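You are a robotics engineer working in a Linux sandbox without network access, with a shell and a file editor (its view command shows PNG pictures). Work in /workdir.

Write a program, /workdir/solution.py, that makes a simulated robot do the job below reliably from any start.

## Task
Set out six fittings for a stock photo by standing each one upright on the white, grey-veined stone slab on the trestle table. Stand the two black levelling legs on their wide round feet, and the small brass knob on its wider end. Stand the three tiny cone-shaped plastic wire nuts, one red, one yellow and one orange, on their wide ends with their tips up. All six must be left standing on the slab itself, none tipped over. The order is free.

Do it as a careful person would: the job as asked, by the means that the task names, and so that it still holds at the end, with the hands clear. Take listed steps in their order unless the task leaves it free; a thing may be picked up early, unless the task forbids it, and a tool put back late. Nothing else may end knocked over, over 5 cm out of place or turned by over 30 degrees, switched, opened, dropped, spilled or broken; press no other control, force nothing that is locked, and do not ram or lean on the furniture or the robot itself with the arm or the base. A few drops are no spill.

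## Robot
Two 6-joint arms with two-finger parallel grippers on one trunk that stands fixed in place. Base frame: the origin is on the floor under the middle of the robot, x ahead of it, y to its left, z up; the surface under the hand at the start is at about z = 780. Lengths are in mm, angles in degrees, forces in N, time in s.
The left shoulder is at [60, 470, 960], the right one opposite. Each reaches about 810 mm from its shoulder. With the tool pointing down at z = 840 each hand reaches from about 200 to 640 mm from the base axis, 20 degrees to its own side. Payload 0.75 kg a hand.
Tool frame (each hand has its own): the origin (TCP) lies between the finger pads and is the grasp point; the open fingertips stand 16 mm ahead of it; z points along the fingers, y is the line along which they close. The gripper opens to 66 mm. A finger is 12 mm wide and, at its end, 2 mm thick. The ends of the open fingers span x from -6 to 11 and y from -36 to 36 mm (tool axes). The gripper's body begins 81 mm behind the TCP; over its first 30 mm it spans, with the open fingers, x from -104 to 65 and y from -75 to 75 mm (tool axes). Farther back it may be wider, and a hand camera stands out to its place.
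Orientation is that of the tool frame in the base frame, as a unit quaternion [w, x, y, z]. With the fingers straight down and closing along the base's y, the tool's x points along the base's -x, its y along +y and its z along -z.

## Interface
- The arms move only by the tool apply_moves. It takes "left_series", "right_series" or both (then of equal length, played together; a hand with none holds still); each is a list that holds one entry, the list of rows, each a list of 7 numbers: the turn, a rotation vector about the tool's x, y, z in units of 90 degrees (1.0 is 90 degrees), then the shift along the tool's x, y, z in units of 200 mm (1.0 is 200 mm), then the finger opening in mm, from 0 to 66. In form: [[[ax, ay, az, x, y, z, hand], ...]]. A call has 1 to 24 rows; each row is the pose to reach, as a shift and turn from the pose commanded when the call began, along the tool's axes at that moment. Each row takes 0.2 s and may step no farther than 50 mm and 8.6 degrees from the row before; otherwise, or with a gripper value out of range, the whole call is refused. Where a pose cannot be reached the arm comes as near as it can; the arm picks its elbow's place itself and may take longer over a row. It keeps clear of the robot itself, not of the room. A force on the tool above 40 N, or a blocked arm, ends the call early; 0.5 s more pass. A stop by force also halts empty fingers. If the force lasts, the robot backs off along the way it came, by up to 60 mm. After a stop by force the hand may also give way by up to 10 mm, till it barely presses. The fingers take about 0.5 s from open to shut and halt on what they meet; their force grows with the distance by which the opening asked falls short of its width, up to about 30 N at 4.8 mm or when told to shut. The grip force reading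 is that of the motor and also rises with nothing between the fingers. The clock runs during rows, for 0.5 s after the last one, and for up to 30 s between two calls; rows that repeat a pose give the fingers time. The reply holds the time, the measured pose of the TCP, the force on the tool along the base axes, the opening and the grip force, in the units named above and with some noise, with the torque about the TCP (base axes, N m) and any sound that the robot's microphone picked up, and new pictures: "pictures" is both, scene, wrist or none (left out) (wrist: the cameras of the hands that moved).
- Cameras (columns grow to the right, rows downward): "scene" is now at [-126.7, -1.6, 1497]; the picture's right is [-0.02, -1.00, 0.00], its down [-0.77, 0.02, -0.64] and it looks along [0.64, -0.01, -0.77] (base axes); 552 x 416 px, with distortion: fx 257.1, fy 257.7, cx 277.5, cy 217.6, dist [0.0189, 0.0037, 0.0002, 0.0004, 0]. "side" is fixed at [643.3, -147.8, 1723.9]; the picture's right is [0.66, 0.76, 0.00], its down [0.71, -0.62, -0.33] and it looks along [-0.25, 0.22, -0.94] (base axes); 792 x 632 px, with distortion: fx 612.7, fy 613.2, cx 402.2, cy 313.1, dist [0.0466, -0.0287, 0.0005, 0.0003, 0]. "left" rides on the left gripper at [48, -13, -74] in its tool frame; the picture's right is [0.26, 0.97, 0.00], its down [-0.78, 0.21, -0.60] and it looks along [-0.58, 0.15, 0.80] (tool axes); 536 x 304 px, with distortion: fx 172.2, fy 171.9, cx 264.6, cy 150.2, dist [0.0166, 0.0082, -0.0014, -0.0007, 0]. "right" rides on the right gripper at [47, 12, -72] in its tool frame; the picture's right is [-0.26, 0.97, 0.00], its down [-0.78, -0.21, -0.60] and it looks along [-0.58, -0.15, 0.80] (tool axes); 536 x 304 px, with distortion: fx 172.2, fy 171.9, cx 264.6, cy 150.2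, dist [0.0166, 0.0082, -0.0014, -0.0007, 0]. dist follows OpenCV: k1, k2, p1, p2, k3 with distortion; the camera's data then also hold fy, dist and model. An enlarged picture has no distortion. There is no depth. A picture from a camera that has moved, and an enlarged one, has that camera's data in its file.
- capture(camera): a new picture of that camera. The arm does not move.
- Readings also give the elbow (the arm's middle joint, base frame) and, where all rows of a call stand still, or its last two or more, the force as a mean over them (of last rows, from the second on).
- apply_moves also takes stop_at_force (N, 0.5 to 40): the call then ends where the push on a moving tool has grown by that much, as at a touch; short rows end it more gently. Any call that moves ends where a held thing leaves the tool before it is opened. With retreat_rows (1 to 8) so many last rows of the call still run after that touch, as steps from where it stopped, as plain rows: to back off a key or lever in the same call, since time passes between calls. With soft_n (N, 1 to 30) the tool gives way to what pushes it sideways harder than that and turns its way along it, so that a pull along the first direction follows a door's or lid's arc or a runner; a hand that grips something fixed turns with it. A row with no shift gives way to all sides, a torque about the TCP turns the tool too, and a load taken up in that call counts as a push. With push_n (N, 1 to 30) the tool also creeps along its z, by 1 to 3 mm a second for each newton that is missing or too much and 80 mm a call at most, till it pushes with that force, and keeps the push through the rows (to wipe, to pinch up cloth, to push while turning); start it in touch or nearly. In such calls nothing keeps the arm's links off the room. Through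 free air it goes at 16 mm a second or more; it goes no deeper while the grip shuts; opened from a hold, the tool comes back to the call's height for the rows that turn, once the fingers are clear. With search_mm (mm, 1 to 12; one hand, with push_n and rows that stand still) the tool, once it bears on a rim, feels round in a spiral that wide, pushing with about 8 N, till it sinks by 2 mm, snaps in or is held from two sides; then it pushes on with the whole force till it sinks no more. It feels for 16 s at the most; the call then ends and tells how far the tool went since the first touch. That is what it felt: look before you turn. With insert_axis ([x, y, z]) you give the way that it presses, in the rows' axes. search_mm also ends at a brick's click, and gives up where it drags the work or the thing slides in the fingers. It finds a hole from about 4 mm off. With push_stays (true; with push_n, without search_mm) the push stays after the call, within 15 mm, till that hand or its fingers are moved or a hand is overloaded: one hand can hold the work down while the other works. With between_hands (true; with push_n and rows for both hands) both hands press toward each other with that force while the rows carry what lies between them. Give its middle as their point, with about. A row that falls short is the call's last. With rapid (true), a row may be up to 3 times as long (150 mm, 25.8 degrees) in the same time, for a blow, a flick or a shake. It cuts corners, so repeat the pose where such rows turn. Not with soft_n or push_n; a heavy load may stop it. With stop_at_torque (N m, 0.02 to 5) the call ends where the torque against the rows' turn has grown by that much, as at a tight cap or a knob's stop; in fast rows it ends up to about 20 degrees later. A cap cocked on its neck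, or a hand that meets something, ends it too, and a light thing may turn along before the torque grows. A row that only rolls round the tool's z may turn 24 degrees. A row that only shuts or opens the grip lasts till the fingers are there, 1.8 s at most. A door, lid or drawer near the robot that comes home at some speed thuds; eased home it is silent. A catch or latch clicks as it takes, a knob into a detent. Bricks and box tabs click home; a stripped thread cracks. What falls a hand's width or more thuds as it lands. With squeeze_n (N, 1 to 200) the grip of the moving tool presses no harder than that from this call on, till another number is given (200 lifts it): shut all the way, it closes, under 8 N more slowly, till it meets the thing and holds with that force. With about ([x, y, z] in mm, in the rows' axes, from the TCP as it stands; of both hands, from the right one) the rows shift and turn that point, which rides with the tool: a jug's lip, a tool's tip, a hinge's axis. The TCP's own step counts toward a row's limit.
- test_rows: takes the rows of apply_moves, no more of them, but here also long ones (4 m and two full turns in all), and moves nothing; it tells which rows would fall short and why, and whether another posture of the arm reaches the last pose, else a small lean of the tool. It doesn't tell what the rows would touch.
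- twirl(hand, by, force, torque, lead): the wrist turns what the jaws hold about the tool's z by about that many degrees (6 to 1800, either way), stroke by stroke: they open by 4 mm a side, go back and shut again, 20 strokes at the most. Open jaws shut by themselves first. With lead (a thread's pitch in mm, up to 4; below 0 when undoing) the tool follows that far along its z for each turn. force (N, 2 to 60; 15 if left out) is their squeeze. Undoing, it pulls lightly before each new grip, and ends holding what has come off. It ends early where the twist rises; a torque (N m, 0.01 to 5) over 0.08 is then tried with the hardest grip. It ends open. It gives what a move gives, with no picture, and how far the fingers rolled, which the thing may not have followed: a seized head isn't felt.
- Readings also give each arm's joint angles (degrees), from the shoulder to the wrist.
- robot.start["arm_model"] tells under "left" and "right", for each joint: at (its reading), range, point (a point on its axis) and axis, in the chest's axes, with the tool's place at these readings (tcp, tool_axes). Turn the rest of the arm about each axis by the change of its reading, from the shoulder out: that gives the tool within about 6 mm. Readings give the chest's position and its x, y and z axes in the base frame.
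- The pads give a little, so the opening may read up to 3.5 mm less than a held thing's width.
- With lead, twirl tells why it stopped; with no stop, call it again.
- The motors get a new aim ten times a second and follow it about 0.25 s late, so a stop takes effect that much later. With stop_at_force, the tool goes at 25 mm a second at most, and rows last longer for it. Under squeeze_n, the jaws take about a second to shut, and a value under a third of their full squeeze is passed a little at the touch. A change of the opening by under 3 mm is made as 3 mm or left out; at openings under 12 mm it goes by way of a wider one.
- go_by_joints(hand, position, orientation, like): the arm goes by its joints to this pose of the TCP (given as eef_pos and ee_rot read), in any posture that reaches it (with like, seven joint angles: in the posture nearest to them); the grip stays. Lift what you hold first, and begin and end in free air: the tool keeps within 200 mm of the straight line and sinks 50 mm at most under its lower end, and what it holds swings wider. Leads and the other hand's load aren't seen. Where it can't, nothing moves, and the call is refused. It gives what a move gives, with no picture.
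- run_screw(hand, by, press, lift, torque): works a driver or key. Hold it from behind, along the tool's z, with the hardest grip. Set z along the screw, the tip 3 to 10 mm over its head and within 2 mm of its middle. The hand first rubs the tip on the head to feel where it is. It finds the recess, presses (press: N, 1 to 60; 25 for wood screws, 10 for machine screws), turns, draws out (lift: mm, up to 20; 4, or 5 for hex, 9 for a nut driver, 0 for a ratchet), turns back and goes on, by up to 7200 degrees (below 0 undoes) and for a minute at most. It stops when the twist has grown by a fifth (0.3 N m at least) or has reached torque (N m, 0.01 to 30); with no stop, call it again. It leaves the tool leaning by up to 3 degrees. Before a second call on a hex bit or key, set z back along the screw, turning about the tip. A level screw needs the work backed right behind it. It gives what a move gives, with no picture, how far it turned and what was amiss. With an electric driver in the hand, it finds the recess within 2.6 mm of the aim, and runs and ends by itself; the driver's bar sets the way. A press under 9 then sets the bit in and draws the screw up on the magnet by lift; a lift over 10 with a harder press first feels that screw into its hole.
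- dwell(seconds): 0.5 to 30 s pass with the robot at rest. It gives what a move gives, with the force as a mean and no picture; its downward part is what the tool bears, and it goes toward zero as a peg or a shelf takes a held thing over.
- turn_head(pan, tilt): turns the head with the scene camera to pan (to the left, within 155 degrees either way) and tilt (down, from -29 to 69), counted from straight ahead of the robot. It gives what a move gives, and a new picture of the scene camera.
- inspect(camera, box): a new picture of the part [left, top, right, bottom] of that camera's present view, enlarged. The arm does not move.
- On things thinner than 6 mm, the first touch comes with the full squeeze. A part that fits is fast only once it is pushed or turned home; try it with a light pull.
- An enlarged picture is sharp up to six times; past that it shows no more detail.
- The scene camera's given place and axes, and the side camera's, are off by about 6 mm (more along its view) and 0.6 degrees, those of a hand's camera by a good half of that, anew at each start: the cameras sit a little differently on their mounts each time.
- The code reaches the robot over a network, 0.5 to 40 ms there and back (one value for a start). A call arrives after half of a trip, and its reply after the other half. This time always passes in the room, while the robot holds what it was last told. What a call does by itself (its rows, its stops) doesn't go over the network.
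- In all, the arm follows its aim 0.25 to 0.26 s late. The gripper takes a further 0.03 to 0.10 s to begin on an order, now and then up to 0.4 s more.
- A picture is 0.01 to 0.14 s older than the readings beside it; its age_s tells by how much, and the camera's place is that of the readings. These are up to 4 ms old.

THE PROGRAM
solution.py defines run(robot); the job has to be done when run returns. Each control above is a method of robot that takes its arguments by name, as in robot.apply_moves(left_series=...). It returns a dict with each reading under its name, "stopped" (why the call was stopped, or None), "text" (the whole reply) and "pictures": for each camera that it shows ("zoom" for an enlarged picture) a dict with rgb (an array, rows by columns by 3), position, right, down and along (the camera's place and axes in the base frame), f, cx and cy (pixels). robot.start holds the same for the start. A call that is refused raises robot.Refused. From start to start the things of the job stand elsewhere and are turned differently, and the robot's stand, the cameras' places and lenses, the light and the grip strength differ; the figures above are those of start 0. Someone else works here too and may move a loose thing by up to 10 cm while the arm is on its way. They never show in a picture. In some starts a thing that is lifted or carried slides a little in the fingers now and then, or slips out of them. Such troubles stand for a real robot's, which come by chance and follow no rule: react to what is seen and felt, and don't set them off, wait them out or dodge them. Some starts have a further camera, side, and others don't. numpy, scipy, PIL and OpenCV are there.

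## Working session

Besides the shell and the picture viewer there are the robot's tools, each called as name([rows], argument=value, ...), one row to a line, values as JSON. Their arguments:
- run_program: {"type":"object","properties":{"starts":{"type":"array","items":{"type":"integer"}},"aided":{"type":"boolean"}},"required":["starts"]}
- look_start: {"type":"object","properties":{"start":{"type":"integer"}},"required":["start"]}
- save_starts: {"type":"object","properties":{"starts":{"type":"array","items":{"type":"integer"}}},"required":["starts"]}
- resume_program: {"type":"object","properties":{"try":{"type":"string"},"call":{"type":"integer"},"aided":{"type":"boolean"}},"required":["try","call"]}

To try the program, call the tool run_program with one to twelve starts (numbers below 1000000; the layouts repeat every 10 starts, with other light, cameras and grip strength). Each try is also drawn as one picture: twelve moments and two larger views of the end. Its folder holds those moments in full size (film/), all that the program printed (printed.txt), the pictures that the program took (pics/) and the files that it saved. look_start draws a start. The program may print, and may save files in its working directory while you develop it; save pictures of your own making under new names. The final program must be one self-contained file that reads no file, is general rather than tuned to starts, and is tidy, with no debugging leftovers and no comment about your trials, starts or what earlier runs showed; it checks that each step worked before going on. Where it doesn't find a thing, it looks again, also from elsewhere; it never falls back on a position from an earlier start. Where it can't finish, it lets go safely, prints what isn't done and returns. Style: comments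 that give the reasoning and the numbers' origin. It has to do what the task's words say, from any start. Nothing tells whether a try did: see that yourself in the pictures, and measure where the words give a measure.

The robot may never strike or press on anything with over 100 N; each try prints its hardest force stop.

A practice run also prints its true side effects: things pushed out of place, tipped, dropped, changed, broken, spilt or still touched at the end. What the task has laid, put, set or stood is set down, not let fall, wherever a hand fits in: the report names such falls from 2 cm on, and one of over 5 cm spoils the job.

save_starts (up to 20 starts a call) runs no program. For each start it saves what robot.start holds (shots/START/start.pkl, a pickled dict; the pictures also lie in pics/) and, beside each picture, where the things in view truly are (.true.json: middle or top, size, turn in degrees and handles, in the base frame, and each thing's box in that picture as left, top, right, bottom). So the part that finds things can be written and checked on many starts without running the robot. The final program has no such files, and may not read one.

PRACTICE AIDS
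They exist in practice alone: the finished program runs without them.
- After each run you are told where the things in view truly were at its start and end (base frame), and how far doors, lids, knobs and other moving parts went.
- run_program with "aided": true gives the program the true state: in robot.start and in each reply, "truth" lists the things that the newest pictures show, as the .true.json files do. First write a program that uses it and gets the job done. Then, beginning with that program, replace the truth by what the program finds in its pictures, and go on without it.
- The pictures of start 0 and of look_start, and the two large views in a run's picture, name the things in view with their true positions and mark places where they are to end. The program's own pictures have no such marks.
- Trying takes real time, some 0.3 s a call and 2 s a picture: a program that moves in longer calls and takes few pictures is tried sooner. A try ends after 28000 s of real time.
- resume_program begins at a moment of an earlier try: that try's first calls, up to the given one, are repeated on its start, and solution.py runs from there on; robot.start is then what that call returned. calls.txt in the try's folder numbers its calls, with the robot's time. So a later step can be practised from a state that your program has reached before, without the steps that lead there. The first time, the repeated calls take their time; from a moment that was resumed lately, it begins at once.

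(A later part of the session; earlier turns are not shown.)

```bash
cd /workdir && ls && ls src dev && wc -l src/*.py && cat src/f_job.py
```

```text
dev
mont.py
pics
runs
shots
solution.py
src
start0
summ.py
dev:
around.sh
base.py
brief.sh
build.sh
cmp.sh
collect1.py
collect2.py
collect3.py
crop.py
drop.py
ed.py
exp_grip.py
fit_finger.py
fit_finger2.py
fit_obj.py
hooks.py
lib.py
mk_replay.py
mont.py
prelude.py
showlog.py
stats.py
t_again.py
t_all.py
t_cases.py
t_col.py
t_col2.py
t_dark.py
t_edge.py
t_err.py
t_err2.py
t_err3.py
t_err4.py
t_err5.py
t_err6.py
t_err7.py
t_err8.py
t_false.py
t_find.py
t_hold.py
t_learn.py
t_lying.py
t_plan.py
t_prof.py
t_slab.py
t_survey.py
t_tilt.py
t_wing.py
t_wing2.py
t_wing3.py
truth.py
vis0.py

src:
a_geom.py
b_view.py
c_find.py
d_arm.py
e_plan.py
f_job.py
   79 src/a_geom.py
  180 src/b_view.py
  327 src/c_find.py
  249 src/d_arm.py
  331 src/e_plan.py
  337 src/f_job.py
 1503 total


# ---------------------------------------------------------------- the survey

class Head:
    def __init__(self, robot):
        self.robot, self.camera = robot, Camera(robot, "scene")
        self.pose, self.wood, self.levelled = None, None, False
        self.supports = []    # places known to have the table under them

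    def turn(self, pan, tilt):
        self.pose = camera_pose(self.robot.turn_head(pan=pan, tilt=tilt)["pictures"]["scene"])

    def survey(self):
        # At a focal length of 1000 px a millimetre takes about a pixel, which shows a wire nut's shape.
        view = self.camera.mosaic(self.pose, WORK_AREA, 1000)
        self.wood = wood_colour(view, WORK_AREA)
        colours = Colours(view, self.wood)
        spread = [15, 15, 0.1, 0.01, 0.01, 3] if self.levelled else [15, 15, 15, 0.6, 0.6, 3]
        seen, share = fit_slab(view, colours, search_slab(view, colours), spread)
        if share < 0.7:
            raise Setback("the slab does not show")
        slab = pose_of(np.r_[seen[:2, 3], SLAB_Z], turn(2, heading_of(seen[:3, 0])))
        if not self.levelled:
            # The slab is level and of a known size, which takes most of the error out of the camera's pose.
            true = slab @ np.linalg.inv(seen) @ view.pose
            self.camera.mount, view.pose, self.levelled = np.linalg.inv(view.pose) @ true, true, True
        things = [replace(thing, surveyed=thing.middle) for thing in sight(view, self.wood, slab, WORK_AREA.mean(0), 625)]
        return Scene(slab, things, *self.rest_of_table(view, colours, slab, things), view.pose[:3, 3])

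    def rest_of_table(self, view, colours, slab, things):
        """Balls round the dark tools on the table, the bare spots, and the area known to be table."""
        self.supports += [thing.middle for thing in things] + list(carried(slab, SLAB.points))
        table = cv2.convexHull(np.array(self.supports, np.float32)[:, :2].copy())
        known = np.any([SLAB.mask(view, slab)] + [thing.kind.solid.mask(view, thing.pose) for thing in things], axis=0)
        known = view.sample(grown(known, 5).astype(np.float32), WORK_AREA) > 0
        wood = view.sample(colours.wood, WORK_AREA) > 0.5
        dark = view.sample(cv2.erode(view.rgb[..., 0], np.ones((3, 3))), WORK_AREA, 255) < 0.45 * self.wood[0]
        depth = depth_in(table, WORK_AREA)
        clutter = WORK_AREA[dark & ~known & (depth > -150) & (WORK_AREA[:, 0] > table[:, 0, 0].min() - 15)]
        taken = WORK_AREA[~wood & ~known]
        bare = (depth > 0) & (inside_by(slab, WORK_AREA) < -50) & (cdist(WORK_AREA, taken).min(1, initial=999) > 50)
        # Nothing that lies on this table is over 60 mm high near the fittings.
        return np.c_[clutter + 38 * UP, np.full(len(clutter), 22)], WORK_AREA[bare], table


# ---------------------------------------------------------------- moving one thing

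def close_view(arm, thing, rim=25):
    return arm.look(thing.middle, 1.1 * thing.kind.height + 2 * rim)


def anchored(arm, thing):
    """Learn from a thing that both the head and this hand have seen; gives it in the corrected frame."""
    if thing.surveyed is None:
        return thing
    in_tool = carried(np.linalg.inv(arm.pose), thing.middle[None])
    arm.learn(thing.middle[None], thing.surveyed[None], 1.5 if thing.upright else 3)
    return replace(thing, pose=shifted(thing.pose, carried(arm.pose, in_tool)[0] - thing.middle))


def find_again(arm, scene, thing):
    """The thing as the hand camera sees it, near where it should be."""
    view = close_view(arm, thing, 40)

    def astray(other):
        apart = np.linalg.norm(view.project(other.middle) - view.project(thing.middle)) / view.scale(thing.middle)
        return apart + 15 * (other.name != thing.name)

    seen = min(sight(view, arm.wood, scene.slab, thing.middle, thing.kind.height / 2 + 50, thing), key=astray, default=None)
    # The arm's own error is up to 15 mm here; twice that means that the thing has gone elsewhere.
    if seen is None or astray(seen) > 30:
        raise Setback(f"the {thing.name} is not where it was")
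    seen = with_wings(view, arm.wood, seen)
    return anchored(arm, replace(seen, close=True, surveyed=thing.surveyed if seen.is_like(thing) else None))


def follow(arm, thing):
    """The thing's pose brought up to date from nearer by."""
    seen = refine(close_view(arm, thing), arm.wood, thing, [4, 4, 3, 1, 1, 10])
    if seen.score < 0.3:
        raise Setback(f"the {thing.name} is no longer before the fingers")
    return seen


def take(arm, thing, axes):
    """Go in along the fingers, correcting the aim by the hand camera, and grip. Gives the thing as last seen."""
    arm.glide(backed(grasp_pose(thing, axes), 50))
    thing, beyond = anchored(arm, follow(arm, thing)), np.zeros(3)
    # Friction makes tiny corrections overshoot, but a whole approach ends alike each time. So one that
    # misses is made again, aimed that much beyond the goal.
    for attempt in range(4):
        arm.glide(shifted(backed(grasp_pose(thing, axes), 16), beyond), step=5)
        thing = follow(arm, thing)
        goal = grasp_pose(thing, axes)
        arm.glide(shifted(goal, beyond), step=5)
        beyond += 0.8 * np.clip((goal - arm.pose)[:3, 3], -3, 3)
        thing = follow(arm, thing) if attempt else anchored(arm, follow(arm, thing))
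        # Along the jaws a miss matters least: they push the thing to their middle.
        miss = np.linalg.norm((grasp_pose(thing, axes) - arm.pose)[:3, 3] @ axes * [1, 0.7, 1])
        if miss < 1.5 + 0.5 * attempt:
            break
    else:
        raise Setback(f"the fingers do not get round the {thing.name}")
    arm.set_fingers(0, rows=6, squeeze_n=thing.kind.squeeze)
    if not arm.holding:
        raise Setback(f"the fingers missed the {thing.name}")
    return thing


def check_hold(arm, name, hold):
    """The held thing's pose in the tool's frame, as it is now."""
    thing = Thing(name, arm.pose @ hold)
    if not arm.holding:
        raise Setback(f"the {name} has slipped out of the fingers")
    view = close_view(arm, thing)
    for _ in range(2):
        thing = refine(view, arm.wood, thing, [4, 4, 4, 8, 8, 25])
    return np.linalg.inv(arm.pose) @ thing.pose


def at_slab_edge(arm, thing):
    """Wood shows on a ring 4 mm round the thing's wide end. Stone is at least 0.2 less warm, even in shadow."""
    view = close_view(arm, thing)
    ring = thing.pose[:3, 3] + (thing.kind.radius + 4) * turn(2, np.arange(0, 360, 5))[:, :, 0]
    covered = view.hidden | grown(thing.kind.solid.mask(view, thing.pose), 2 * view.scale(thing.middle))
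    colours = Colours(view, arm.wood)
    wooden = (colours.warmth > -0.12) & (np.maximum(colours.dark, colours.vivid) < 0.5) & ~covered
    return view.sample(wooden.astype(np.float32), ring).mean() > 0.1


def set_down(arm, name, hold, spot, axes):
    """Lower the thing till the spot bears it, and give it as it then rests."""
    kind = WANTED[name][0]
    arm.glide(shifted(resting_on(spot, axes, kind, hold), 9 * UP), step=4)
    borne = arm.touch_down(22)
    thing = Thing(name, arm.pose @ check_hold(arm, name, hold))
    if not borne or abs(thing.bottom - spot[2]) > 9:
        raise Setback(f"the {name} does not come to rest where it should")
    return thing


def let_go(arm, opening):
    # The fingers first only ease off, so that the thing settles between them.
    arm.set_fingers(min(arm.width + 5, OPEN))
    arm.set_fingers(min(opening, OPEN))
    arm.glide(backed(arm.pose, 40), step=5, bend=True)


def transfer(move, thing):
    """Take the thing to the move's spot; if that fails with the thing still in hand, put it back."""
    arm, name = move.arm, thing.name
    thing = take(arm, thing, move.grasp[:3, :3])
    hold, origin = np.linalg.inv(arm.pose) @ thing.pose, np.r_[thing.middle[:2], thing.ground]
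    passed = [shifted(arm.pose, (move.way[0] - move.grasp)[:3, 3])]
    try:
        arm.glide(passed[0], step=6)
        for pose in move.way[1:]:
            hold = check_hold(arm, name, hold)
            arm.glide(pose)
            passed.append(pose)
        hold = check_hold(arm, name, hold)
        thing = set_down(arm, name, hold, move.spot, move.place[:3, :3])
        if move.spot[2] == SLAB_Z and at_slab_edge(arm, thing):
            raise Setback(f"the {name} would stand on the slab's edge")
    except Setback:
        if arm.holding:
            arm.glide(*passed[::-1])
            set_down(arm, name, check_hold(arm, name, hold), origin, move.grasp[:3, :3])
        raise
    let_go(arm, opening_for(thing.kind))
    arm.glide(hovering(arm.pose), bend=True)
    return thing.settled()


def withdraw(arm):
    """Put down whatever is still in the hand, draw back along the fingers and park."""
    if arm.holding:
        arm.touch_down(90)
        let_go(arm, arm.width + 24)
    if arm.pose[2, 3] < HIGH_Z - 15:
        arm.glide(hovering(arm.pose), bend=True)
    if abs(arm.joints - PARKED).max() > 5:
        arm.swing(PARKED)


# ---------------------------------------------------------------- the job

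class Job:
    def __init__(self, robot):
        self.head, self.arms = Head(robot), [Arm(robot, "left"), Arm(robot, "right")]
        self.scene, self.moves = None, []
        self.random = np.random.default_rng(1)

    def park(self, but=None):
        for arm in self.arms:
            if arm is not but:
                withdraw(arm)

    def survey(self):
        """Survey the table. What a hand camera has seen stays valid while the head sees something there."""
        self.park()
        try:
            seen = self.head.survey()
        except Setback:
            self.head.turn(self.random.uniform(-15, 15), self.random.uniform(42, 54))    # for another view next time
            raise
        earlier = self.scene or seen
        kept = [thing.confirmed_by(other) for thing in earlier.things for other in seen.things
                if thing.close and seen.in_line(thing, other)]
        unseen = [replace(thing, close=False, surveyed=None) for thing in earlier.things]
        self.scene = replace(seen, things=[], failed=earlier.failed).joined(kept + seen.things + unseen)

    def look_again(self, arm, thing):
        """Put what the hand camera sees in the thing's place in the scene."""
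        self.scene = self.scene.without(thing)
        seen = find_again(arm, self.scene, thing)
        self.scene = self.scene.joined([seen])
        return seen

    def face(self, point, aside):
        """Bring the nearer hand's camera to look at a point, from about aside degrees off the straight way."""
        arm = min(self.arms, key=lambda arm: np.linalg.norm(arm.shoulder - point))
        self.park(but=arm)
        arm.face(point, 170, aside + self.random.uniform(-12, 12))
        return arm

    def make_sure(self, thing):
        """Look at a thing from two sides: from one, a lying thing may look upright, or the floor like a thing."""
        try:
            thing = self.look_again(self.face(thing.middle, -22), thing)
            self.look_again(self.face(thing.middle, 22), thing)
        except Setback as setback:
            print(setback)

    def look_round(self):
        """Look by hand at whatever the head and a hand have not both seen alike, and search for what is missing."""
        for thing in [thing for thing in self.scene.things if not thing.close or thing.surveyed is None]:
            self.make_sure(thing)
        points = np.mgrid[350:801:150, -525:526:150, TABLE_Z:TABLE_Z + 1].reshape(3, -1).T
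        for point in sorted(points, key=lambda point: -depth_in(self.scene.table, point[None])[0]):
            if self.scene.missing():
                arm = self.face(point, 0)
                for thing in sight(arm.look(point, 190), arm.wood, self.scene.slab, point, 130):
                    if self.scene.lacks(thing):
                        self.make_sure(thing)
        self.park()

    def next_move(self):
        """The next move and the margin (mm) that it keeps from everything else; None if there is none."""
        for margin in (12, 8, 4):
            self.moves = plan(self.scene, self.arms, self.moves, self.random, margin)
            # What cannot go straight to the slab is seen to first, while there is still room for it.
            for thing in self.scene.todo():
                if all(move.thing is not thing for move in self.moves):
                    move = staging_move(self.scene, self.arms, self.arms, thing, self.random, margin)
                    if move is not None:
                        return move, margin
            if self.moves:
                return self.moves.pop(0), margin
        return None

    def hover(self, move, thing):
        move.arm.swing(move.arm.joints_at(hovering(move.grasp)))
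        move.arm.set_fingers(opening_for(thing.kind))
        return self.look_again(move.arm, thing)

    def revised(self, move, thing, margin):
        """Only the hand camera shows how a nut's wings stand or just how a thing lies, so the move is chosen anew."""
        scene, arms = self.scene, [move.arm]
        move = (best_move(scene, arms, thing, move.spot[None], margin)
                or best_move(scene, arms, thing, scene.slab_spots(thing.kind), margin)
                or staging_move(scene, arms, self.arms, thing, self.random, margin))
        if move is None:
            raise Setback(f"the {thing.name} is not as the head camera showed it")
        return move

    def carry_out(self, move, margin):
        arm = move.arm
        try:
            thing = self.hover(move, move.thing)
            if self.scene.is_done(thing):
                return
            planned, move = move, self.revised(move, thing, margin - 3)
            if np.linalg.norm((move.grasp - planned.grasp)[:3, :3]) > 0.05:
                thing = self.hover(move, thing)
            self.scene = self.scene.without(thing)
            self.look_again(arm, transfer(move, thing))
            arm.failures = 0
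        except Setback:
            self.scene = replace(self.scene, failed=self.scene.failed + (move.grasp,))
            arm.failures += 1
            arm.aligned = arm.failures < 3    # the fault may lie with what it has learned
            raise

    def step(self):
        """Do the next thing that is to be done; False when there is none."""
        self.survey()
        for arm in self.arms:
            if not arm.aligned:
                arm.align(self.scene.slab, self.random.uniform(-15, 15))
                return True
        choice = self.next_move()
        if choice is None:
            self.look_round()
            choice = self.next_move()
        if choice is not None:
            self.carry_out(*choice)
        return choice is not None

    def undone(self):
        if self.scene is None:
            return ["slab not found"]
        return ([f"{name} not found" for name in self.scene.missing()]
                + [f"{thing.name} not standing on the slab" for thing in self.scene.todo()])


def run(robot):
    job = Job(robot)
    for arm in job.arms:
        arm.find_camera()
    job.head.turn(0, 48)
    idle = 0
    for _ in range(30):    # nine rounds are enough when nothing goes wrong
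        try:
            if not job.step():
                idle += 1
                if idle == 2 or not job.undone():
                    break
        except Exception as setback:    # whatever it was, the next round begins by letting go and surveying
            print(setback)
    for arm in job.arms:
        try:
            withdraw(arm)
        except Setback as setback:
            print(setback)
    print("Not done: " + "; ".join(job.undone()) if job.undone() else "All six fittings stand on the slab.")
```

```bash
cd /workdir && cat src/a_geom.py src/b_view.py
```

```text
"""Stand two levelling legs, a brass knob and three wire nuts upright on the stone slab."""
from dataclasses import dataclass, replace

import cv2
import numpy as np
from scipy.ndimage import map_coordinates
from scipy.optimize import least_squares
from scipy.spatial.distance import cdist
from scipy.spatial.transform import Rotation

TABLE_Z = 780.0
UP = np.array([0.0, 0.0, 1.0])


class Setback(Exception):
    """A step did not go as planned, so the table has to be surveyed anew."""


# ---------------------------------------------------------------- poses

def pose_of(position=(0, 0, 0), rotation=np.eye(3)):
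    """4 x 4 matrices; like the other helpers here it also takes whole arrays of poses."""
    position, rotation = np.asarray(position, float), np.asarray(rotation, float)
    pose = np.zeros(np.broadcast_shapes(position.shape[:-1], rotation.shape[:-2]) + (4, 4))
    pose[..., :3, :3], pose[..., :3, 3], pose[..., 3, 3] = rotation, position, 1
    return pose


def turn(axis, degrees):
    """Rotation matrices about coordinate axis 0, 1 or 2."""
    angle = np.radians(degrees)
    i, j = (axis + 1) % 3, (axis + 2) % 3
    matrix = np.zeros(np.shape(angle) + (3, 3))
    matrix[..., axis, axis] = 1
    matrix[..., i, i] = matrix[..., j, j] = np.cos(angle)
    matrix[..., j, i] = np.sin(angle)
    matrix[..., i, j] = -np.sin(angle)
    return matrix


def pointing(heading, lean):
    """Tool axes with the jaws level and the fingers leaning from straight down toward a heading."""
    return turn(2, heading) @ turn(1, 180 - np.asarray(lean))


def heading_of(vector):
    return np.degrees(np.arctan2(vector[..., 1], vector[..., 0]))


def wrapped(degrees, period=360):
    return (degrees + period / 2) % period - period / 2


def carried(pose, points):
    """Points given in a pose's frame, in the outer frame."""
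    return points @ np.swapaxes(pose[..., :3, :3], -1, -2) + pose[..., None, :3, 3]


def shifted(pose, shift):
    return pose_of(pose[..., :3, 3] + shift, pose[..., :3, :3])


def nudged(pose, change, pivot):
    """A pose turned about a point by the rotation vector change[3:] (degrees) and shifted by change[:3]."""
    spin = Rotation.from_rotvec(np.radians(change[3:])).as_matrix()
    return pose_of(pivot + change[:3] - spin @ pivot, spin) @ pose


def blend(start, end, shares):
    """The poses at these shares of the straight way from start to end."""
    spin, shares = Rotation.from_matrix(end[:3, :3] @ start[:3, :3].T).as_rotvec(), np.asarray(shares)[:, None]
    return pose_of(start[:3, 3] + shares * (end - start)[:3, 3], Rotation.from_rotvec(shares * spin).as_matrix() @ start[:3, :3])


def between(start, end, step, step_degrees):
    """Evenly spaced poses on the straight way from start (left out) to end."""
    angle = np.degrees(Rotation.from_matrix(end[:3, :3] @ start[:3, :3].T).magnitude())
    count = int(np.ceil(max(1, np.linalg.norm((end - start)[:3, 3]) / step, angle / step_degrees)))
    return blend(start, end, np.arange(1, count + 1) / count)


# ---------------------------------------------------------------- pictures

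class View:
    """A picture without distortion, with its camera's pose (x right, y down, z along the view)."""

    def __init__(self, rgb, pose, focal, centre, hidden=None):
        self.rgb, self.pose, self.focal = rgb.astype(np.float32), pose, focal
        self.centre = np.asarray(centre, float)
        self.size = np.array(rgb.shape[1::-1])
        self.hidden = np.zeros(rgb.shape[:2], bool) if hidden is None else hidden    # behind the fingers

    def scale(self, point):
        """Pixels a millimetre at this point."""
        return self.focal / max((point - self.pose[:3, 3]) @ self.pose[:3, 2], 1.0)

    def part(self, pixel, half):
        """The square round a pixel as a view of its own, and the slices that cut it out."""
        low = np.clip(pixel - half, 0, self.size - 2).astype(int)
        high = np.clip(pixel + half, low + 2, self.size).astype(int)
        window = np.s_[low[1]:high[1], low[0]:high[0]]
        return View(self.rgb[window], self.pose, self.focal, self.centre - low, self.hidden[window]), window

    def project(self, points):
        local = (points - self.pose[:3, 3]) @ self.pose[:3, :3]
        return self.centre + self.focal * local[..., :2] / np.maximum(local[..., 2:], 1.0)

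    def on_level(self, pixels, z):
        """Where the rays through these pixels meet the height z."""
        flat = (np.asarray(pixels, float) - self.centre) / self.focal
        rays = np.concatenate([flat, np.ones_like(flat[..., :1])], -1) @ self.pose[:3, :3].T
        return self.pose[:3, 3] + rays * (z - self.pose[2, 3]) / np.minimum(rays[..., 2:], -1e-3)

    def sample(self, image, points, outside=0.0):
        """The image's values where these points show."""
        pixels = self.project(points)
        return map_coordinates(image, [pixels[..., 1], pixels[..., 0]], order=1, cval=outside)


def camera_pose(picture):
    axes = Rotation.from_matrix(np.column_stack([picture[key] for key in ("right", "down", "along")]))
    return pose_of(picture["position"], axes.as_matrix())


class Camera:
    """Takes enlarged pictures, which come without distortion, and corrects the pose given with them."""

    def __init__(self, robot, name):
        self.robot, self.name = robot, name
        first = robot.start["pictures"][name]
        self.size = np.array(first["rgb"].shape[1::-1])
        self.focal, self.centre = first["f"], np.array([first["cx"], first["cy"]])
        self.mount = np.eye(4)      # true pose in the frame of the given pose

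    def zoom(self, direction, factor):
        """A picture enlarged round a direction (in the camera's axes), or as near it as fits."""
        half = np.round(self.size / (2 * np.clip(factor, 1, 6)))
        pixel = self.centre + self.focal * direction[:2] / max(direction[2], 1e-3)
        pixel = np.clip(np.round(pixel), half, self.size - half)
        box = [int(value) for value in np.r_[pixel - half, pixel + half]]
        picture = self.robot.inspect(camera=self.name, box=box)["pictures"]["zoom"]
        return View(picture["rgb"], camera_pose(picture) @ self.mount, picture["f"], (picture["cx"], picture["cy"]))

    def mosaic(self, pose, points, focal):
        """One sharp picture of all these points, pieced together from enlarged ones."""
        local = carried(np.linalg.inv(pose), points)
        slopes = local[:, :2] / np.maximum(local[:, 2:], 1.0)
        low = np.maximum(slopes.min(0), (3 - self.centre) / self.focal)
        high = np.minimum(slopes.max(0), (self.size - 3 - self.centre) / self.focal)
        rgb = np.zeros((*((high - low) * focal).astype(int)[::-1], 3), np.float32)
        # The pieces overlap by a tenth, which takes up the lens's distortion.
        counts = np.ceil((high - low) * focal / (0.9 * self.size)).astype(int)
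        for cell in np.ndindex(*counts):
            middle = low + (high - low) * (np.array(cell) + 0.5) / counts
            piece = self.zoom(np.r_[middle, 1], focal / self.focal)
            (left, top), (right, bottom) = [np.array(rgb.shape[1::-1]) * (np.array(cell) + k) // counts for k in (0, 1)]
            scale = piece.focal / focal
            corner = piece.centre + piece.focal * low + scale * np.array([left, top])
            rgb[top:bottom, left:right] = cv2.warpAffine(
                piece.rgb, np.c_[scale * np.eye(2), corner], (int(right - left), int(bottom - top)),
                flags=cv2.INTER_LINEAR | cv2.WARP_INVERSE_MAP, borderMode=cv2.BORDER_REPLICATE)
        return View(rgb, piece.pose, focal, -low * focal)


# ---------------------------------------------------------------- fitting a known shape to its outline

class Solid:
    """A shape made of convex parts, each given by its corner points."""

    def __init__(self, parts):
        self.points = np.concatenate(parts).astype(float)
        self.parts = np.split(np.arange(len(self.points)), np.cumsum([len(part) for part in parts])[:-1])

    def hulls(self, pixels):
        return [part[cv2.convexHull(pixels[part].astype(np.float32), returnPoints=False)[:, 0]] for part in self.parts]

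    def outline(self, view, pose):
        """Points of the solid that lie on its outline in a view, with their outward normals there."""
        pixels = view.project(carried(pose, self.points))
        rims = []
        for hull in self.hulls(pixels):
            sides = pixels[np.roll(hull, -1)] - pixels[hull]
            lengths = np.linalg.norm(sides, axis=1) + 1e-9
            rims.append((hull, lengths, sides[:, ::-1] * [1, -1] / lengths[:, None]))
        step = np.clip(sum(rim[1].sum() for rim in rims) / 360, 1, 4)
        points, normals = [], []
        for hull, lengths, outward in rims:
            ends = np.cumsum(lengths)
            along = np.linspace(0, ends[-1], int(np.clip(ends[-1] / step, 4, 2000)), endpoint=False)
            side = np.searchsorted(ends, along, side="right")
            rest = ((ends[side] - along) / lengths[side])[:, None]
            local = self.points[hull[side]] * rest + self.points[np.roll(hull, -1)[side]] * (1 - rest)
            beside = view.project(carried(pose, local)) + 0.8 * outward[side]
            shows = ((beside > 3) & (beside < view.size - 4)).all(1)
            for other, _, other_outward in rims:
                shows &= (beside @ other_outward.T - (pixels[other] * other_outward).sum(1)).max(1) > 0
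            points.append(local[shows])
            normals.append(outward[side][shows])
        return np.concatenate(points), np.concatenate(normals)

    def mask(self, view, pose):
        pixels = np.clip(view.project(carried(pose, self.points)), -1e4, 1e4)
        mask = np.zeros(view.size[::-1], np.uint8)
        for hull in self.hulls(pixels):
            cv2.fillConvexPoly(mask, np.round(pixels[hull] * 8).astype(np.int32), 1, shift=3)
        return mask > 0


def box(x, y, z):
    return np.array([(a, b, c) for a in x for b in y for c in z], float)


def turned_parts(profile):
    """The cones between the (height, radius) pairs of a turned part."""
    ring = turn(2, np.arange(0, 360, 15))[:, :, 0]
    rings = [ring * radius + UP * height for height, radius in profile]
    return [np.concatenate(pair) for pair in zip(rings, rings[1:])]


def nearest_edges(image, pixels, normals, reach):
    """Offset and steepness of the strongest fall of the image along each normal, near ones favoured."""
    offsets = np.arange(-reach - 1, reach + 1.01, 0.5)
    at = pixels[:, None] + offsets[:, None] * normals[:, None]
    values = map_coordinates(image, [at[..., 1], at[..., 0]], order=1, mode="nearest")
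    falls, offsets = (values[:, :-4] - values[:, 4:]) / 2, offsets[2:-2]
    best = np.clip(np.argmax(falls * np.exp(-0.5 * (offsets / reach) ** 2), 1), 1, len(offsets) - 2)
    before, peak, after = (falls[np.arange(len(best)), best + k] for k in (-1, 0, 1))
    vertex = 0.5 * (before - after) / np.minimum(before - 2 * peak + after, -1e-6)
    return offsets[best] + 0.5 * np.clip(vertex, -1, 1), peak


def fit_outline(view, image, solid, guess, pivot, spread, reaches):
    """The pose at which a solid's outline lies on the edge of a bright patch of the image.

    spread is the guess's uncertainty (three shifts in mm, three turns about pivot in degrees), reaches the
    shrinking search distances in pixels. Also gives the share of the outline that found its edge.
    """
    change, stiffness = np.zeros(6), np.asarray(spread, float) ** -2
    for reach in reaches:
        points, normals = solid.outline(view, nudged(guess, change, pivot))
        pixels = view.project(carried(nudged(guess, change, pivot), points))
        shows = ~view.hidden[tuple(np.round(pixels).astype(int).T[::-1])]
        points, normals, pixels = points[shows], normals[shows], pixels[shows]
        if len(points) < 12:
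            return guess, 0.0
        offsets, falls = nearest_edges(cv2.GaussianBlur(image, (0, 0), max(0.8, reach / 6)), pixels, normals, reach)
        trust = np.clip(falls / max(np.percentile(falls, 60), 1e-6), 0, 1)

        def misses(change):
            return ((view.project(carried(nudged(guess, change, pivot), points)) - pixels) * normals).sum(1) - offsets

        for _ in range(3):
            miss = misses(change)
            slope = np.array([misses(change + step) - miss for step in 1e-3 * np.eye(6)]).T / 1e-3
            # Neighbouring points share their errors, so ten of them count as one good to a pixel.
            weight = 0.1 * trust / (1 + (miss / (0.4 * reach)) ** 2) ** 2
            change -= np.linalg.solve(slope.T @ (slope * weight[:, None]) + np.diag(stiffness),
                                      slope.T @ (weight * miss) + stiffness * change)
    return nudged(guess, change, pivot), float(np.mean((abs(misses(change)) < reach / 2) & (trust > 0.25)))
```

```bash
cd /workdir && cat src/c_find.py
```

```text
# ---------------------------------------------------------------- the things and how they look

# Points 15 mm apart on the part of the table that the arms can work on.
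WORK_AREA = np.mgrid[250:850:15, -600:650:15, TABLE_Z:TABLE_Z + 1].reshape(3, -1).T
SLAB_HALF, SLAB_Z = np.array([180.0, 100.0]), TABLE_Z + 20    # its frame: top face's middle, x along it
SLAB = Solid([np.r_[box((-180, 180), (-100, 100), (-20, -2)), box((-178, 178), (-98, 98), (0,))]])


@dataclass(frozen=True, eq=False)
class Kind:
    """A fitting's shape, measured in hand camera pictures. Its frame: wide end's middle, z up."""
    solid: Solid
    height: float
    radius: float        # of the widest part
    rests: tuple         # its ways of resting: the axis's angle from upright, its middle's height, its roll
    balls: np.ndarray    # (x, y, z, radius) of balls that enclose it, for keeping clear
    grip_height: float   # the point on its axis that goes between the fingertips
    grip_width: float    # its width there
    squeeze: float
    least_score: float   # of a true sighting; look-alikes among the tools on the table stay below it


# A cone pops out of a hard grip or one high on its taper, so a nut is held lightly and as low as the fingers fit.
NUT_BODY = turned_parts([(0, 7.6), (8.5, 7.1), (23.8, 3.8)])
NUT = Kind(
    Solid(NUT_BODY + [box((-10.8, 10.8), (-0.9, 0.9), (2.6, 13.5))]),
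    height=24, radius=11, rests=((0, 12, 0), (102, 6.3, 0), (99, 5.3, 90)),
    balls=np.array([(0, 0, 7, 11.5), (0, 0, 18, 7)]),
    grip_height=7.3, grip_width=14.5, squeeze=9, least_score=0.62)
KNOB = Kind(
    Solid(turned_parts([(0, 11.9), (2.5, 14.7), (7.2, 15.5), (15.1, 5.8), (23.4, 5.8), (27.3, 8.9)])),
    height=28, radius=15.5, rests=((0, 14, 0), (113, 14, 0), (90, 15, 0), (180, 14, 0)),
    balls=np.array([(0, 0, 6, 16), (0, 0, 22, 10.5)]),
    grip_height=22, grip_width=17.8, squeeze=15, least_score=0.58)
LEG = Kind(
    Solid(turned_parts([(0, 29.6), (8, 29.6), (12.1, 10.5), (37, 13.6), (89.4, 13.6)])),
    height=90, radius=30, rests=((0, 45, 0), (101, 22, 0), (27, 53, 0)),    # the last with its foot propped on the slab
    balls=np.array([(0, 0, z, 15.5) for z in (20, 40, 60, 78)]
                   + [(*(22 * turn(2, a)[:2, 0]), 4, 10) for a in range(0, 360, 40)]),
    grip_height=60, grip_width=27, squeeze=15, least_score=0.62)
# name: kind, how many, and the range of its tint (see Colours; red has about 1, orange 0.45, brass 0.1, yellow 0)
WANTED = {
    "levelling leg": (LEG, 2, None),
    "brass knob": (KNOB, 1, (-9.0, 0.3)),
    "red wire nut": (NUT, 1, (0.75, 9.0)),
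    "orange wire nut": (NUT, 1, (0.27, 0.68)),
    "yellow wire nut": (NUT, 1, (-9.0, 0.17)),
}


@dataclass(eq=False)
class Thing:
    name: str
    pose: np.ndarray
    score: float = 0.0
    close: bool = False    # seen by a hand camera, and not found to have changed since
    surveyed: np.ndarray = None    # its middle in the latest survey, if that showed it

    @property
    def kind(self):
        return WANTED[self.name][0]

    @property
    def tilt(self):
        return np.degrees(np.arccos(np.clip(self.pose[2, 2], -1, 1)))

    @property
    def upright(self):
        return self.tilt < 15

    @property
    def upside_down(self):
        return self.tilt > 150

    @property
    def bottom(self):
        return carried(self.pose, self.kind.solid.points)[:, 2].min()

    @property
    def ground(self):
        return SLAB_Z if self.bottom > (TABLE_Z + SLAB_Z) / 2 - 2 else TABLE_Z

    @property
    def middle(self):
        return self.pose[:3, 3] + self.pose[:3, 2] * self.kind.height / 2

    @property
    def grip_point(self):
        # Only the knob can rest upside down, and then the fingers meet its wide rim first.
        return self.pose[:3, 3] + self.pose[:3, 2] * (4 if self.upside_down else self.kind.grip_height)

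    def settled(self):
        """As it comes to rest when let go on level ground: none of the fittings tips over before 30 degrees."""
        if self.tilt > 30:
            return self
        return replace(self, pose=pose_of(np.r_[self.pose[:2, 3], self.bottom], turn(2, heading_of(self.pose[:3, 0]))))

    def is_like(self, other):
        return self.name == other.name and self.upright == other.upright

    def confirmed_by(self, other):
        """A hand camera's sighting, moved to the place of the head's if the two agree."""
        if not self.is_like(other):
            return replace(self, surveyed=None)
        return replace(self, pose=shifted(self.pose, other.middle - self.middle), surveyed=other.middle)


def inside_by(slab, points):
    """How far points lie inside the slab's edges, seen from above (below 0: outside)."""
    beyond = abs((points - slab[:3, 3]) @ slab[:3, :2]) - SLAB_HALF
    return -np.linalg.norm(np.maximum(beyond, 0), axis=-1) - np.minimum(beyond.max(-1), 0)


def ramp(values, low, high):
    return np.clip((values - low) / (high - low), 0, 1)


def grown(mask, pixels):
    size = 2 * int(np.ceil(pixels)) + 1
    return cv2.dilate(mask.astype(np.uint8), cv2.getStructuringElement(cv2.MORPH_ELLIPSE, (size, size))) > 0


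def unclipped(rgb):
    """An overexposed camera cuts off the red of warm colours first. The wood's red is 1.27 times its green."""
    red, green, blue = np.moveaxis(rgb, -1, 0)
    lost = np.maximum(1.27 * green - red, 0) * ramp(red, 244, 252) * ramp(green / (blue + 1), 1.15, 1.3)
    return np.stack([red + lost, green, blue], -1)


def wood_colour(view, points):
    """The table's colour in this camera, from points that mostly lie on its bare top."""
    pixels = unclipped(np.stack([view.sample(view.rgb[..., channel], points) for channel in range(3)], -1)) + 1
    redness, warmth = np.log(pixels[:, 0] / pixels[:, 1]), np.log(pixels[:, 0] / pixels[:, 2])
    woody = (pixels[:, 0] > 60) & (redness > 0.05) & (redness < 0.45) & (warmth > 0.35) & (warmth < 1.15)
    if woody.sum() < 30:
        raise Setback("the table does not show")
    return np.median(pixels[woody], axis=0)


class Colours:
    """Maps from 0 to 1 of what a view shows. All colours count from the wood's, so the light drops out.

    In warmth, log(red / blue), the stone lies about 0.5 below the wood. The small fittings lie 0.5 or
    more above it, in warmth or in redness, log(red / green). The legs have under a third of its brightness.
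    """

    def __init__(self, view, wood):
        rgb = cv2.GaussianBlur(unclipped(view.rgb), (0, 0), 0.7)
        red, green, blue = np.moveaxis((rgb + 6) / (wood + 6), -1, 0).astype(np.float32)
        self.warmth, redness = np.log(red / blue), np.log(red / green)
        self.glare = ramp(rgb[..., 0], 240, 252)
        brightness = rgb.max(-1) / max(np.percentile(rgb[::3, ::3, 0], 80), 0.9 * wood[0])
        self.dark = ramp(brightness, 0.5, 0.34)
        # A deep shadow may be as dark as a leg's lit top, but it keeps the wood's warmth.
        self.black = self.dark * np.maximum(ramp(brightness, 0.28, 0.2), ramp(self.warmth, -0.15, -0.3))
        self.stone = ramp(self.warmth, -0.12, -0.3) * (1 - self.dark)
        self.wood = ramp(abs(self.warmth), 0.25, 0.15) * (1 - self.dark)
        # The stone's pallor gets into what stands on it, by its light and by blur, so less counts there.
        # The ground's own warmth is its mean over a square of 40 mm, the things and the fingers left out.
        size = int(np.clip(40 * view.scale(view.on_level(view.size / 2, TABLE_Z)), 15, 400))
        bare = (ramp(np.maximum(self.warmth, redness), 0.2, 0.1) * (1 - self.dark) * ~view.hidden).astype(np.float32)
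        total, weight = (cv2.blur(image, (size, size)) for image in (bare * np.clip(self.warmth, -0.6, 0), bare))
        pallor = -0.6 * total / (weight + 0.01)
        self.vivid = ramp(np.maximum(self.warmth, redness) + pallor, 0.2, 0.4)
        self.tint = redness / np.maximum(self.warmth + pallor, 0.2)
        # For edges, sums of the channels serve best: blur does not shift their steepest point.
        self.vivid_edges = rgb[..., 0] * wood[2] / wood[0] - rgb[..., 2]

    def of(self, name):
        """Where the picture has this thing's colour."""
        if WANTED[name][0] is LEG:
            return self.black
        low, high = WANTED[name][2]
        return self.vivid * ramp(self.tint, low - 0.1, low) * ramp(self.tint, high + 0.1, high)


# ---------------------------------------------------------------- finding the slab and the fittings

def search_slab(view, colours):
    """The slab's rough pose: the best stone rectangle in a map seen from above.

    The floor may be as grey as the stone, so there has to be wood all round it. What stands on the
    slab or beside it counts half as stone and half as wood.
    """
    cell, count, middle = 5, 280, np.array([600.0, 0, SLAB_Z])
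    grid = np.moveaxis(np.mgrid[:count, :count, :1], 0, -1)[:, :, 0] * cell - np.array([1, 1, 0]) * cell * count / 2
    top, inner, outer = (tuple(int(n) | 1 for n in 2 * (SLAB_HALF[::-1] + rim) / cell) for rim in (0, 10, 40))
    covered = 0.5 * np.maximum(colours.dark, colours.vivid)
    stone, wood = np.maximum(colours.stone, covered), np.maximum(colours.wood, covered)
    best = (0, None)
    for heading in range(0, 180, 3):
        points = middle + grid @ turn(2, heading).T
        within, around = (cv2.boxFilter(view.sample(wood, points), -1, size, normalize=False) for size in (inner, outer))
        score = cv2.boxFilter(view.sample(stone, points), -1, top) * (around - within) / (np.prod(outer) - np.prod(inner))
        peak = np.unravel_index(score.argmax(), score.shape)
        if score[peak] > best[0]:
            best = (score[peak], pose_of(points[peak], turn(2, heading)))
    return best[1]


def fit_slab(view, colours, guess, spread):
    """The slab's pose from its edges against the wood, and the share of them that showed."""
    covered = grown(np.maximum(colours.dark, colours.vivid) > 0.5, 3)
    view = View(view.rgb, view.pose, view.focal, view.centre, view.hidden | covered)
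    return fit_outline(view, ramp(colours.warmth, 0.05, -0.35), SLAB, guess, guess[:3, 3], spread, [32, 24, 16, 10, 6, 4, 3])


# What is unsure, as in fit_outline, about the pose of a thing on level ground and of one propped on the slab's edge.
RESTING_SPREAD, PROPPED_SPREAD = [8, 8, 5, 1, 1, 20], [8, 8, 5, 15, 15, 20]


def resting_poses(kind, rest):
    """The poses in which a thing rests in this way on the ground at the origin, its middle right over that."""
    tilt, height, roll = rest
    # Stood on an end, only a nut looks different as it turns, and its wings come round again after half a turn.
    headings = np.arange(0, 360 if tilt % 180 else 180 if kind is NUT else 1, 20)
    return pose_of(height * UP, turn(2, headings) @ turn(1, tilt) @ turn(2, roll)) @ pose_of(-kind.height / 2 * UP)


def template(view, kind, pose):
    """Weights that sum to 1 over a thing's shape and to -2 over a rim from 1 to 4 mm round it."""
    shape = kind.solid.mask(view, pose)
    scale = view.scale(pose[:3, 3])
    rim = grown(shape, 4 * scale) & ~grown(shape, 0.7 * scale) & ~view.hidden
    inside = shape & ~view.hidden
    return (inside / max(inside.sum(), 0.4 * shape.sum(), 1) - 2 * rim / max(rim.sum(), 1)).astype(np.float32)


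def refine(view, wood, thing, spread):
    """The thing fitted to its outline, scored by how well its colour fills that and ends there."""
    kind, scale = thing.kind, view.scale(thing.middle)
    view, _ = view.part(view.project(thing.middle), scale * (kind.height * 0.75 + 14))
    colours = Colours(view, wood)
    reaches = [max(2.0, scale * reach) for reach in (3, 2, 1.2, 0.8)]
    image = -view.rgb[..., 0] if kind is LEG else colours.vivid_edges
    pose, _ = fit_outline(view, image, kind.solid, thing.pose, thing.grip_point, spread, reaches)
    weights, patch = template(view, kind, pose), colours.of(thing.name)
    if kind is not LEG:
        patch = np.maximum(patch, 0.4 * colours.glare * (weights > 0))    # a highlight speaks neither for it nor against it
    return replace(thing, pose=pose, score=float((weights * patch).sum()))


def with_wings(view, wood, thing):
    """An upright nut turned to where its wings' edges show; wings that point at the camera leave no mark on the outline."""
    if thing.kind is not NUT or not thing.upright:
        return thing
    scale, body = view.scale(thing.middle), Solid(NUT_BODY).mask(view, thing.pose)
    image = np.log(cv2.GaussianBlur(view.rgb, (0, 0), max(0.8, 0.2 * scale)) + 12)
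    steepness = np.linalg.norm(np.gradient(image, axis=(0, 1)), axis=(0, 3))
    # Edges count by how they stand out from the body's grain, and the body's own outline does not count.
    edges = np.minimum(steepness / (np.median(steepness[body]) + 1e-6), 3) - 1
    edges[view.hidden | grown(body, 0.5 * scale) & grown(~body, 0.5 * scale)] = 0
    near = np.r_[box((10.6,), (-0.9, 0.9), np.arange(3.5, 13.5)), box(np.arange(6.5, 10.6), (-0.9, 0.9), (13.5,))]
    toward = heading_of((view.pose - thing.pose)[:3, 3] @ thing.pose[:3, :3])
    poses = thing.pose @ pose_of(rotation=turn(2, toward + np.arange(-90, 90, 3)))
    scores = view.sample(edges, carried(poses, near)) + view.sample(edges * ~body, carried(poses, near * [-1, 1, 1]))
    return refine(view, wood, replace(thing, pose=poses[scores.sum(1).argmax()]), [4, 4, 3, 1, 1, 10])


def match(view, patch, name, pixel, ground, rest):
    """Slide the thing's shapes over the colour map round a pixel, and give the best match."""
    kind, best = WANTED[name][0], Thing(name, np.eye(4), -1.0)
    middle = view.on_level(pixel, ground + rest[1])
    half = view.scale(middle) * (kind.height * 0.75 + 8)
    small, window = view.part(pixel, half)
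    wide, wide_window = view.part(pixel, 1.8 * half)
    for resting in resting_poses(kind, rest):
        pose = shifted(resting, np.r_[middle[:2], ground])
        scores = cv2.matchTemplate(patch[wide_window], template(small, kind, pose), cv2.TM_CCORR)
        _, score, _, corner = cv2.minMaxLoc(scores)
        if score > best.score:
            moved = view.on_level(pixel + corner + small.centre - wide.centre, middle[2])
            best = Thing(name, shifted(pose, moved - middle), score)
    return best


def candidates(view, wood, colours, name, slab, near, radius):
    """Everything in the view that could be this thing, resting within radius of the point near."""
    kind, patch, found = WANTED[name][0], colours.of(name).astype(np.float32), []
    # The fattest spots of the colour map are tried in turn; each is then rubbed out.
    fatness = cv2.distanceTransform((cv2.GaussianBlur(patch, (0, 0), 1) > 0.5).astype(np.uint8), cv2.DIST_L2, 3)
    rows, columns = np.nonzero((fatness >= cv2.dilate(fatness, np.ones((5, 5)))) & (fatness > 1.5))
    pixels = np.c_[columns, rows][np.argsort(-fatness[rows, columns])].astype(float)
    tried = []
    for pixel in pixels:
        spot = view.on_level(pixel, TABLE_Z + 12)
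        fat = fatness[int(pixel[1]), int(pixel[0])] / view.scale(spot)
        if (np.linalg.norm((spot - near)[:2]) > radius or not 0.25 < fat / kind.radius < 1.6
                or any(np.linalg.norm(spot - other) < 0.9 * kind.radius for other in tried)):
            continue
        tried.append(spot)
        for rest in kind.rests:
            # The spot lies within the thing's length of its middle, and the slab's height moves it by 30 mm at most.
            thing = match(view, patch, name, pixel, SLAB_Z, rest) if inside_by(slab, spot) > -kind.height - 30 else None
            if thing is None or inside_by(slab, thing.middle) < 0:
                thing = match(view, patch, name, pixel, TABLE_Z, rest)
            if thing.score < 0.2:
                continue
            propped = 0 < rest[0] < 90
            if not propped:
                thing = refine(view, wood, thing, RESTING_SPREAD)
                found.append(thing)
            if (propped or thing.score < 0.85) and abs(inside_by(slab, thing.middle)) < 0.7 * kind.height:
                for _ in range(4):
                    thing = refine(view, wood, thing, PROPPED_SPREAD)
                found.append(replace(thing, score=thing.score - 0.08))    # the freer fit has to be clearly better
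    return found


def sight(view, wood, slab, near, radius, expected=None):
    """The things that a view shows. Where two would take the same place, the better fit counts."""
    def rank(thing):
        # Seen from above at a slant, a thing lying with its top pointing away has nearly the outline
        # of an upright one; so the less likely of the two has to fit clearly better.
        return -thing.score - 0.06 * (thing.is_like(expected) if expected else thing.upright)

    colours, things = Colours(view, wood), []
    for thing in sorted((thing for name in WANTED for thing in candidates(view, wood, colours, name, slab, near, radius)), key=rank):
        # Something of a like colour right behind a thing lowers its score, so less is asked of an expected one.
        if (thing.score > thing.kind.least_score - (0.2 if expected and thing.name == expected.name else 0)
                and sum(other.name == thing.name for other in things) < WANTED[thing.name][1]
                and all(np.linalg.norm(view.project(other.middle) - view.project(thing.middle))
                        > view.scale(thing.middle) * min(other.kind.radius, thing.kind.radius) for other in things)):
            things.append(thing)
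    return things
```

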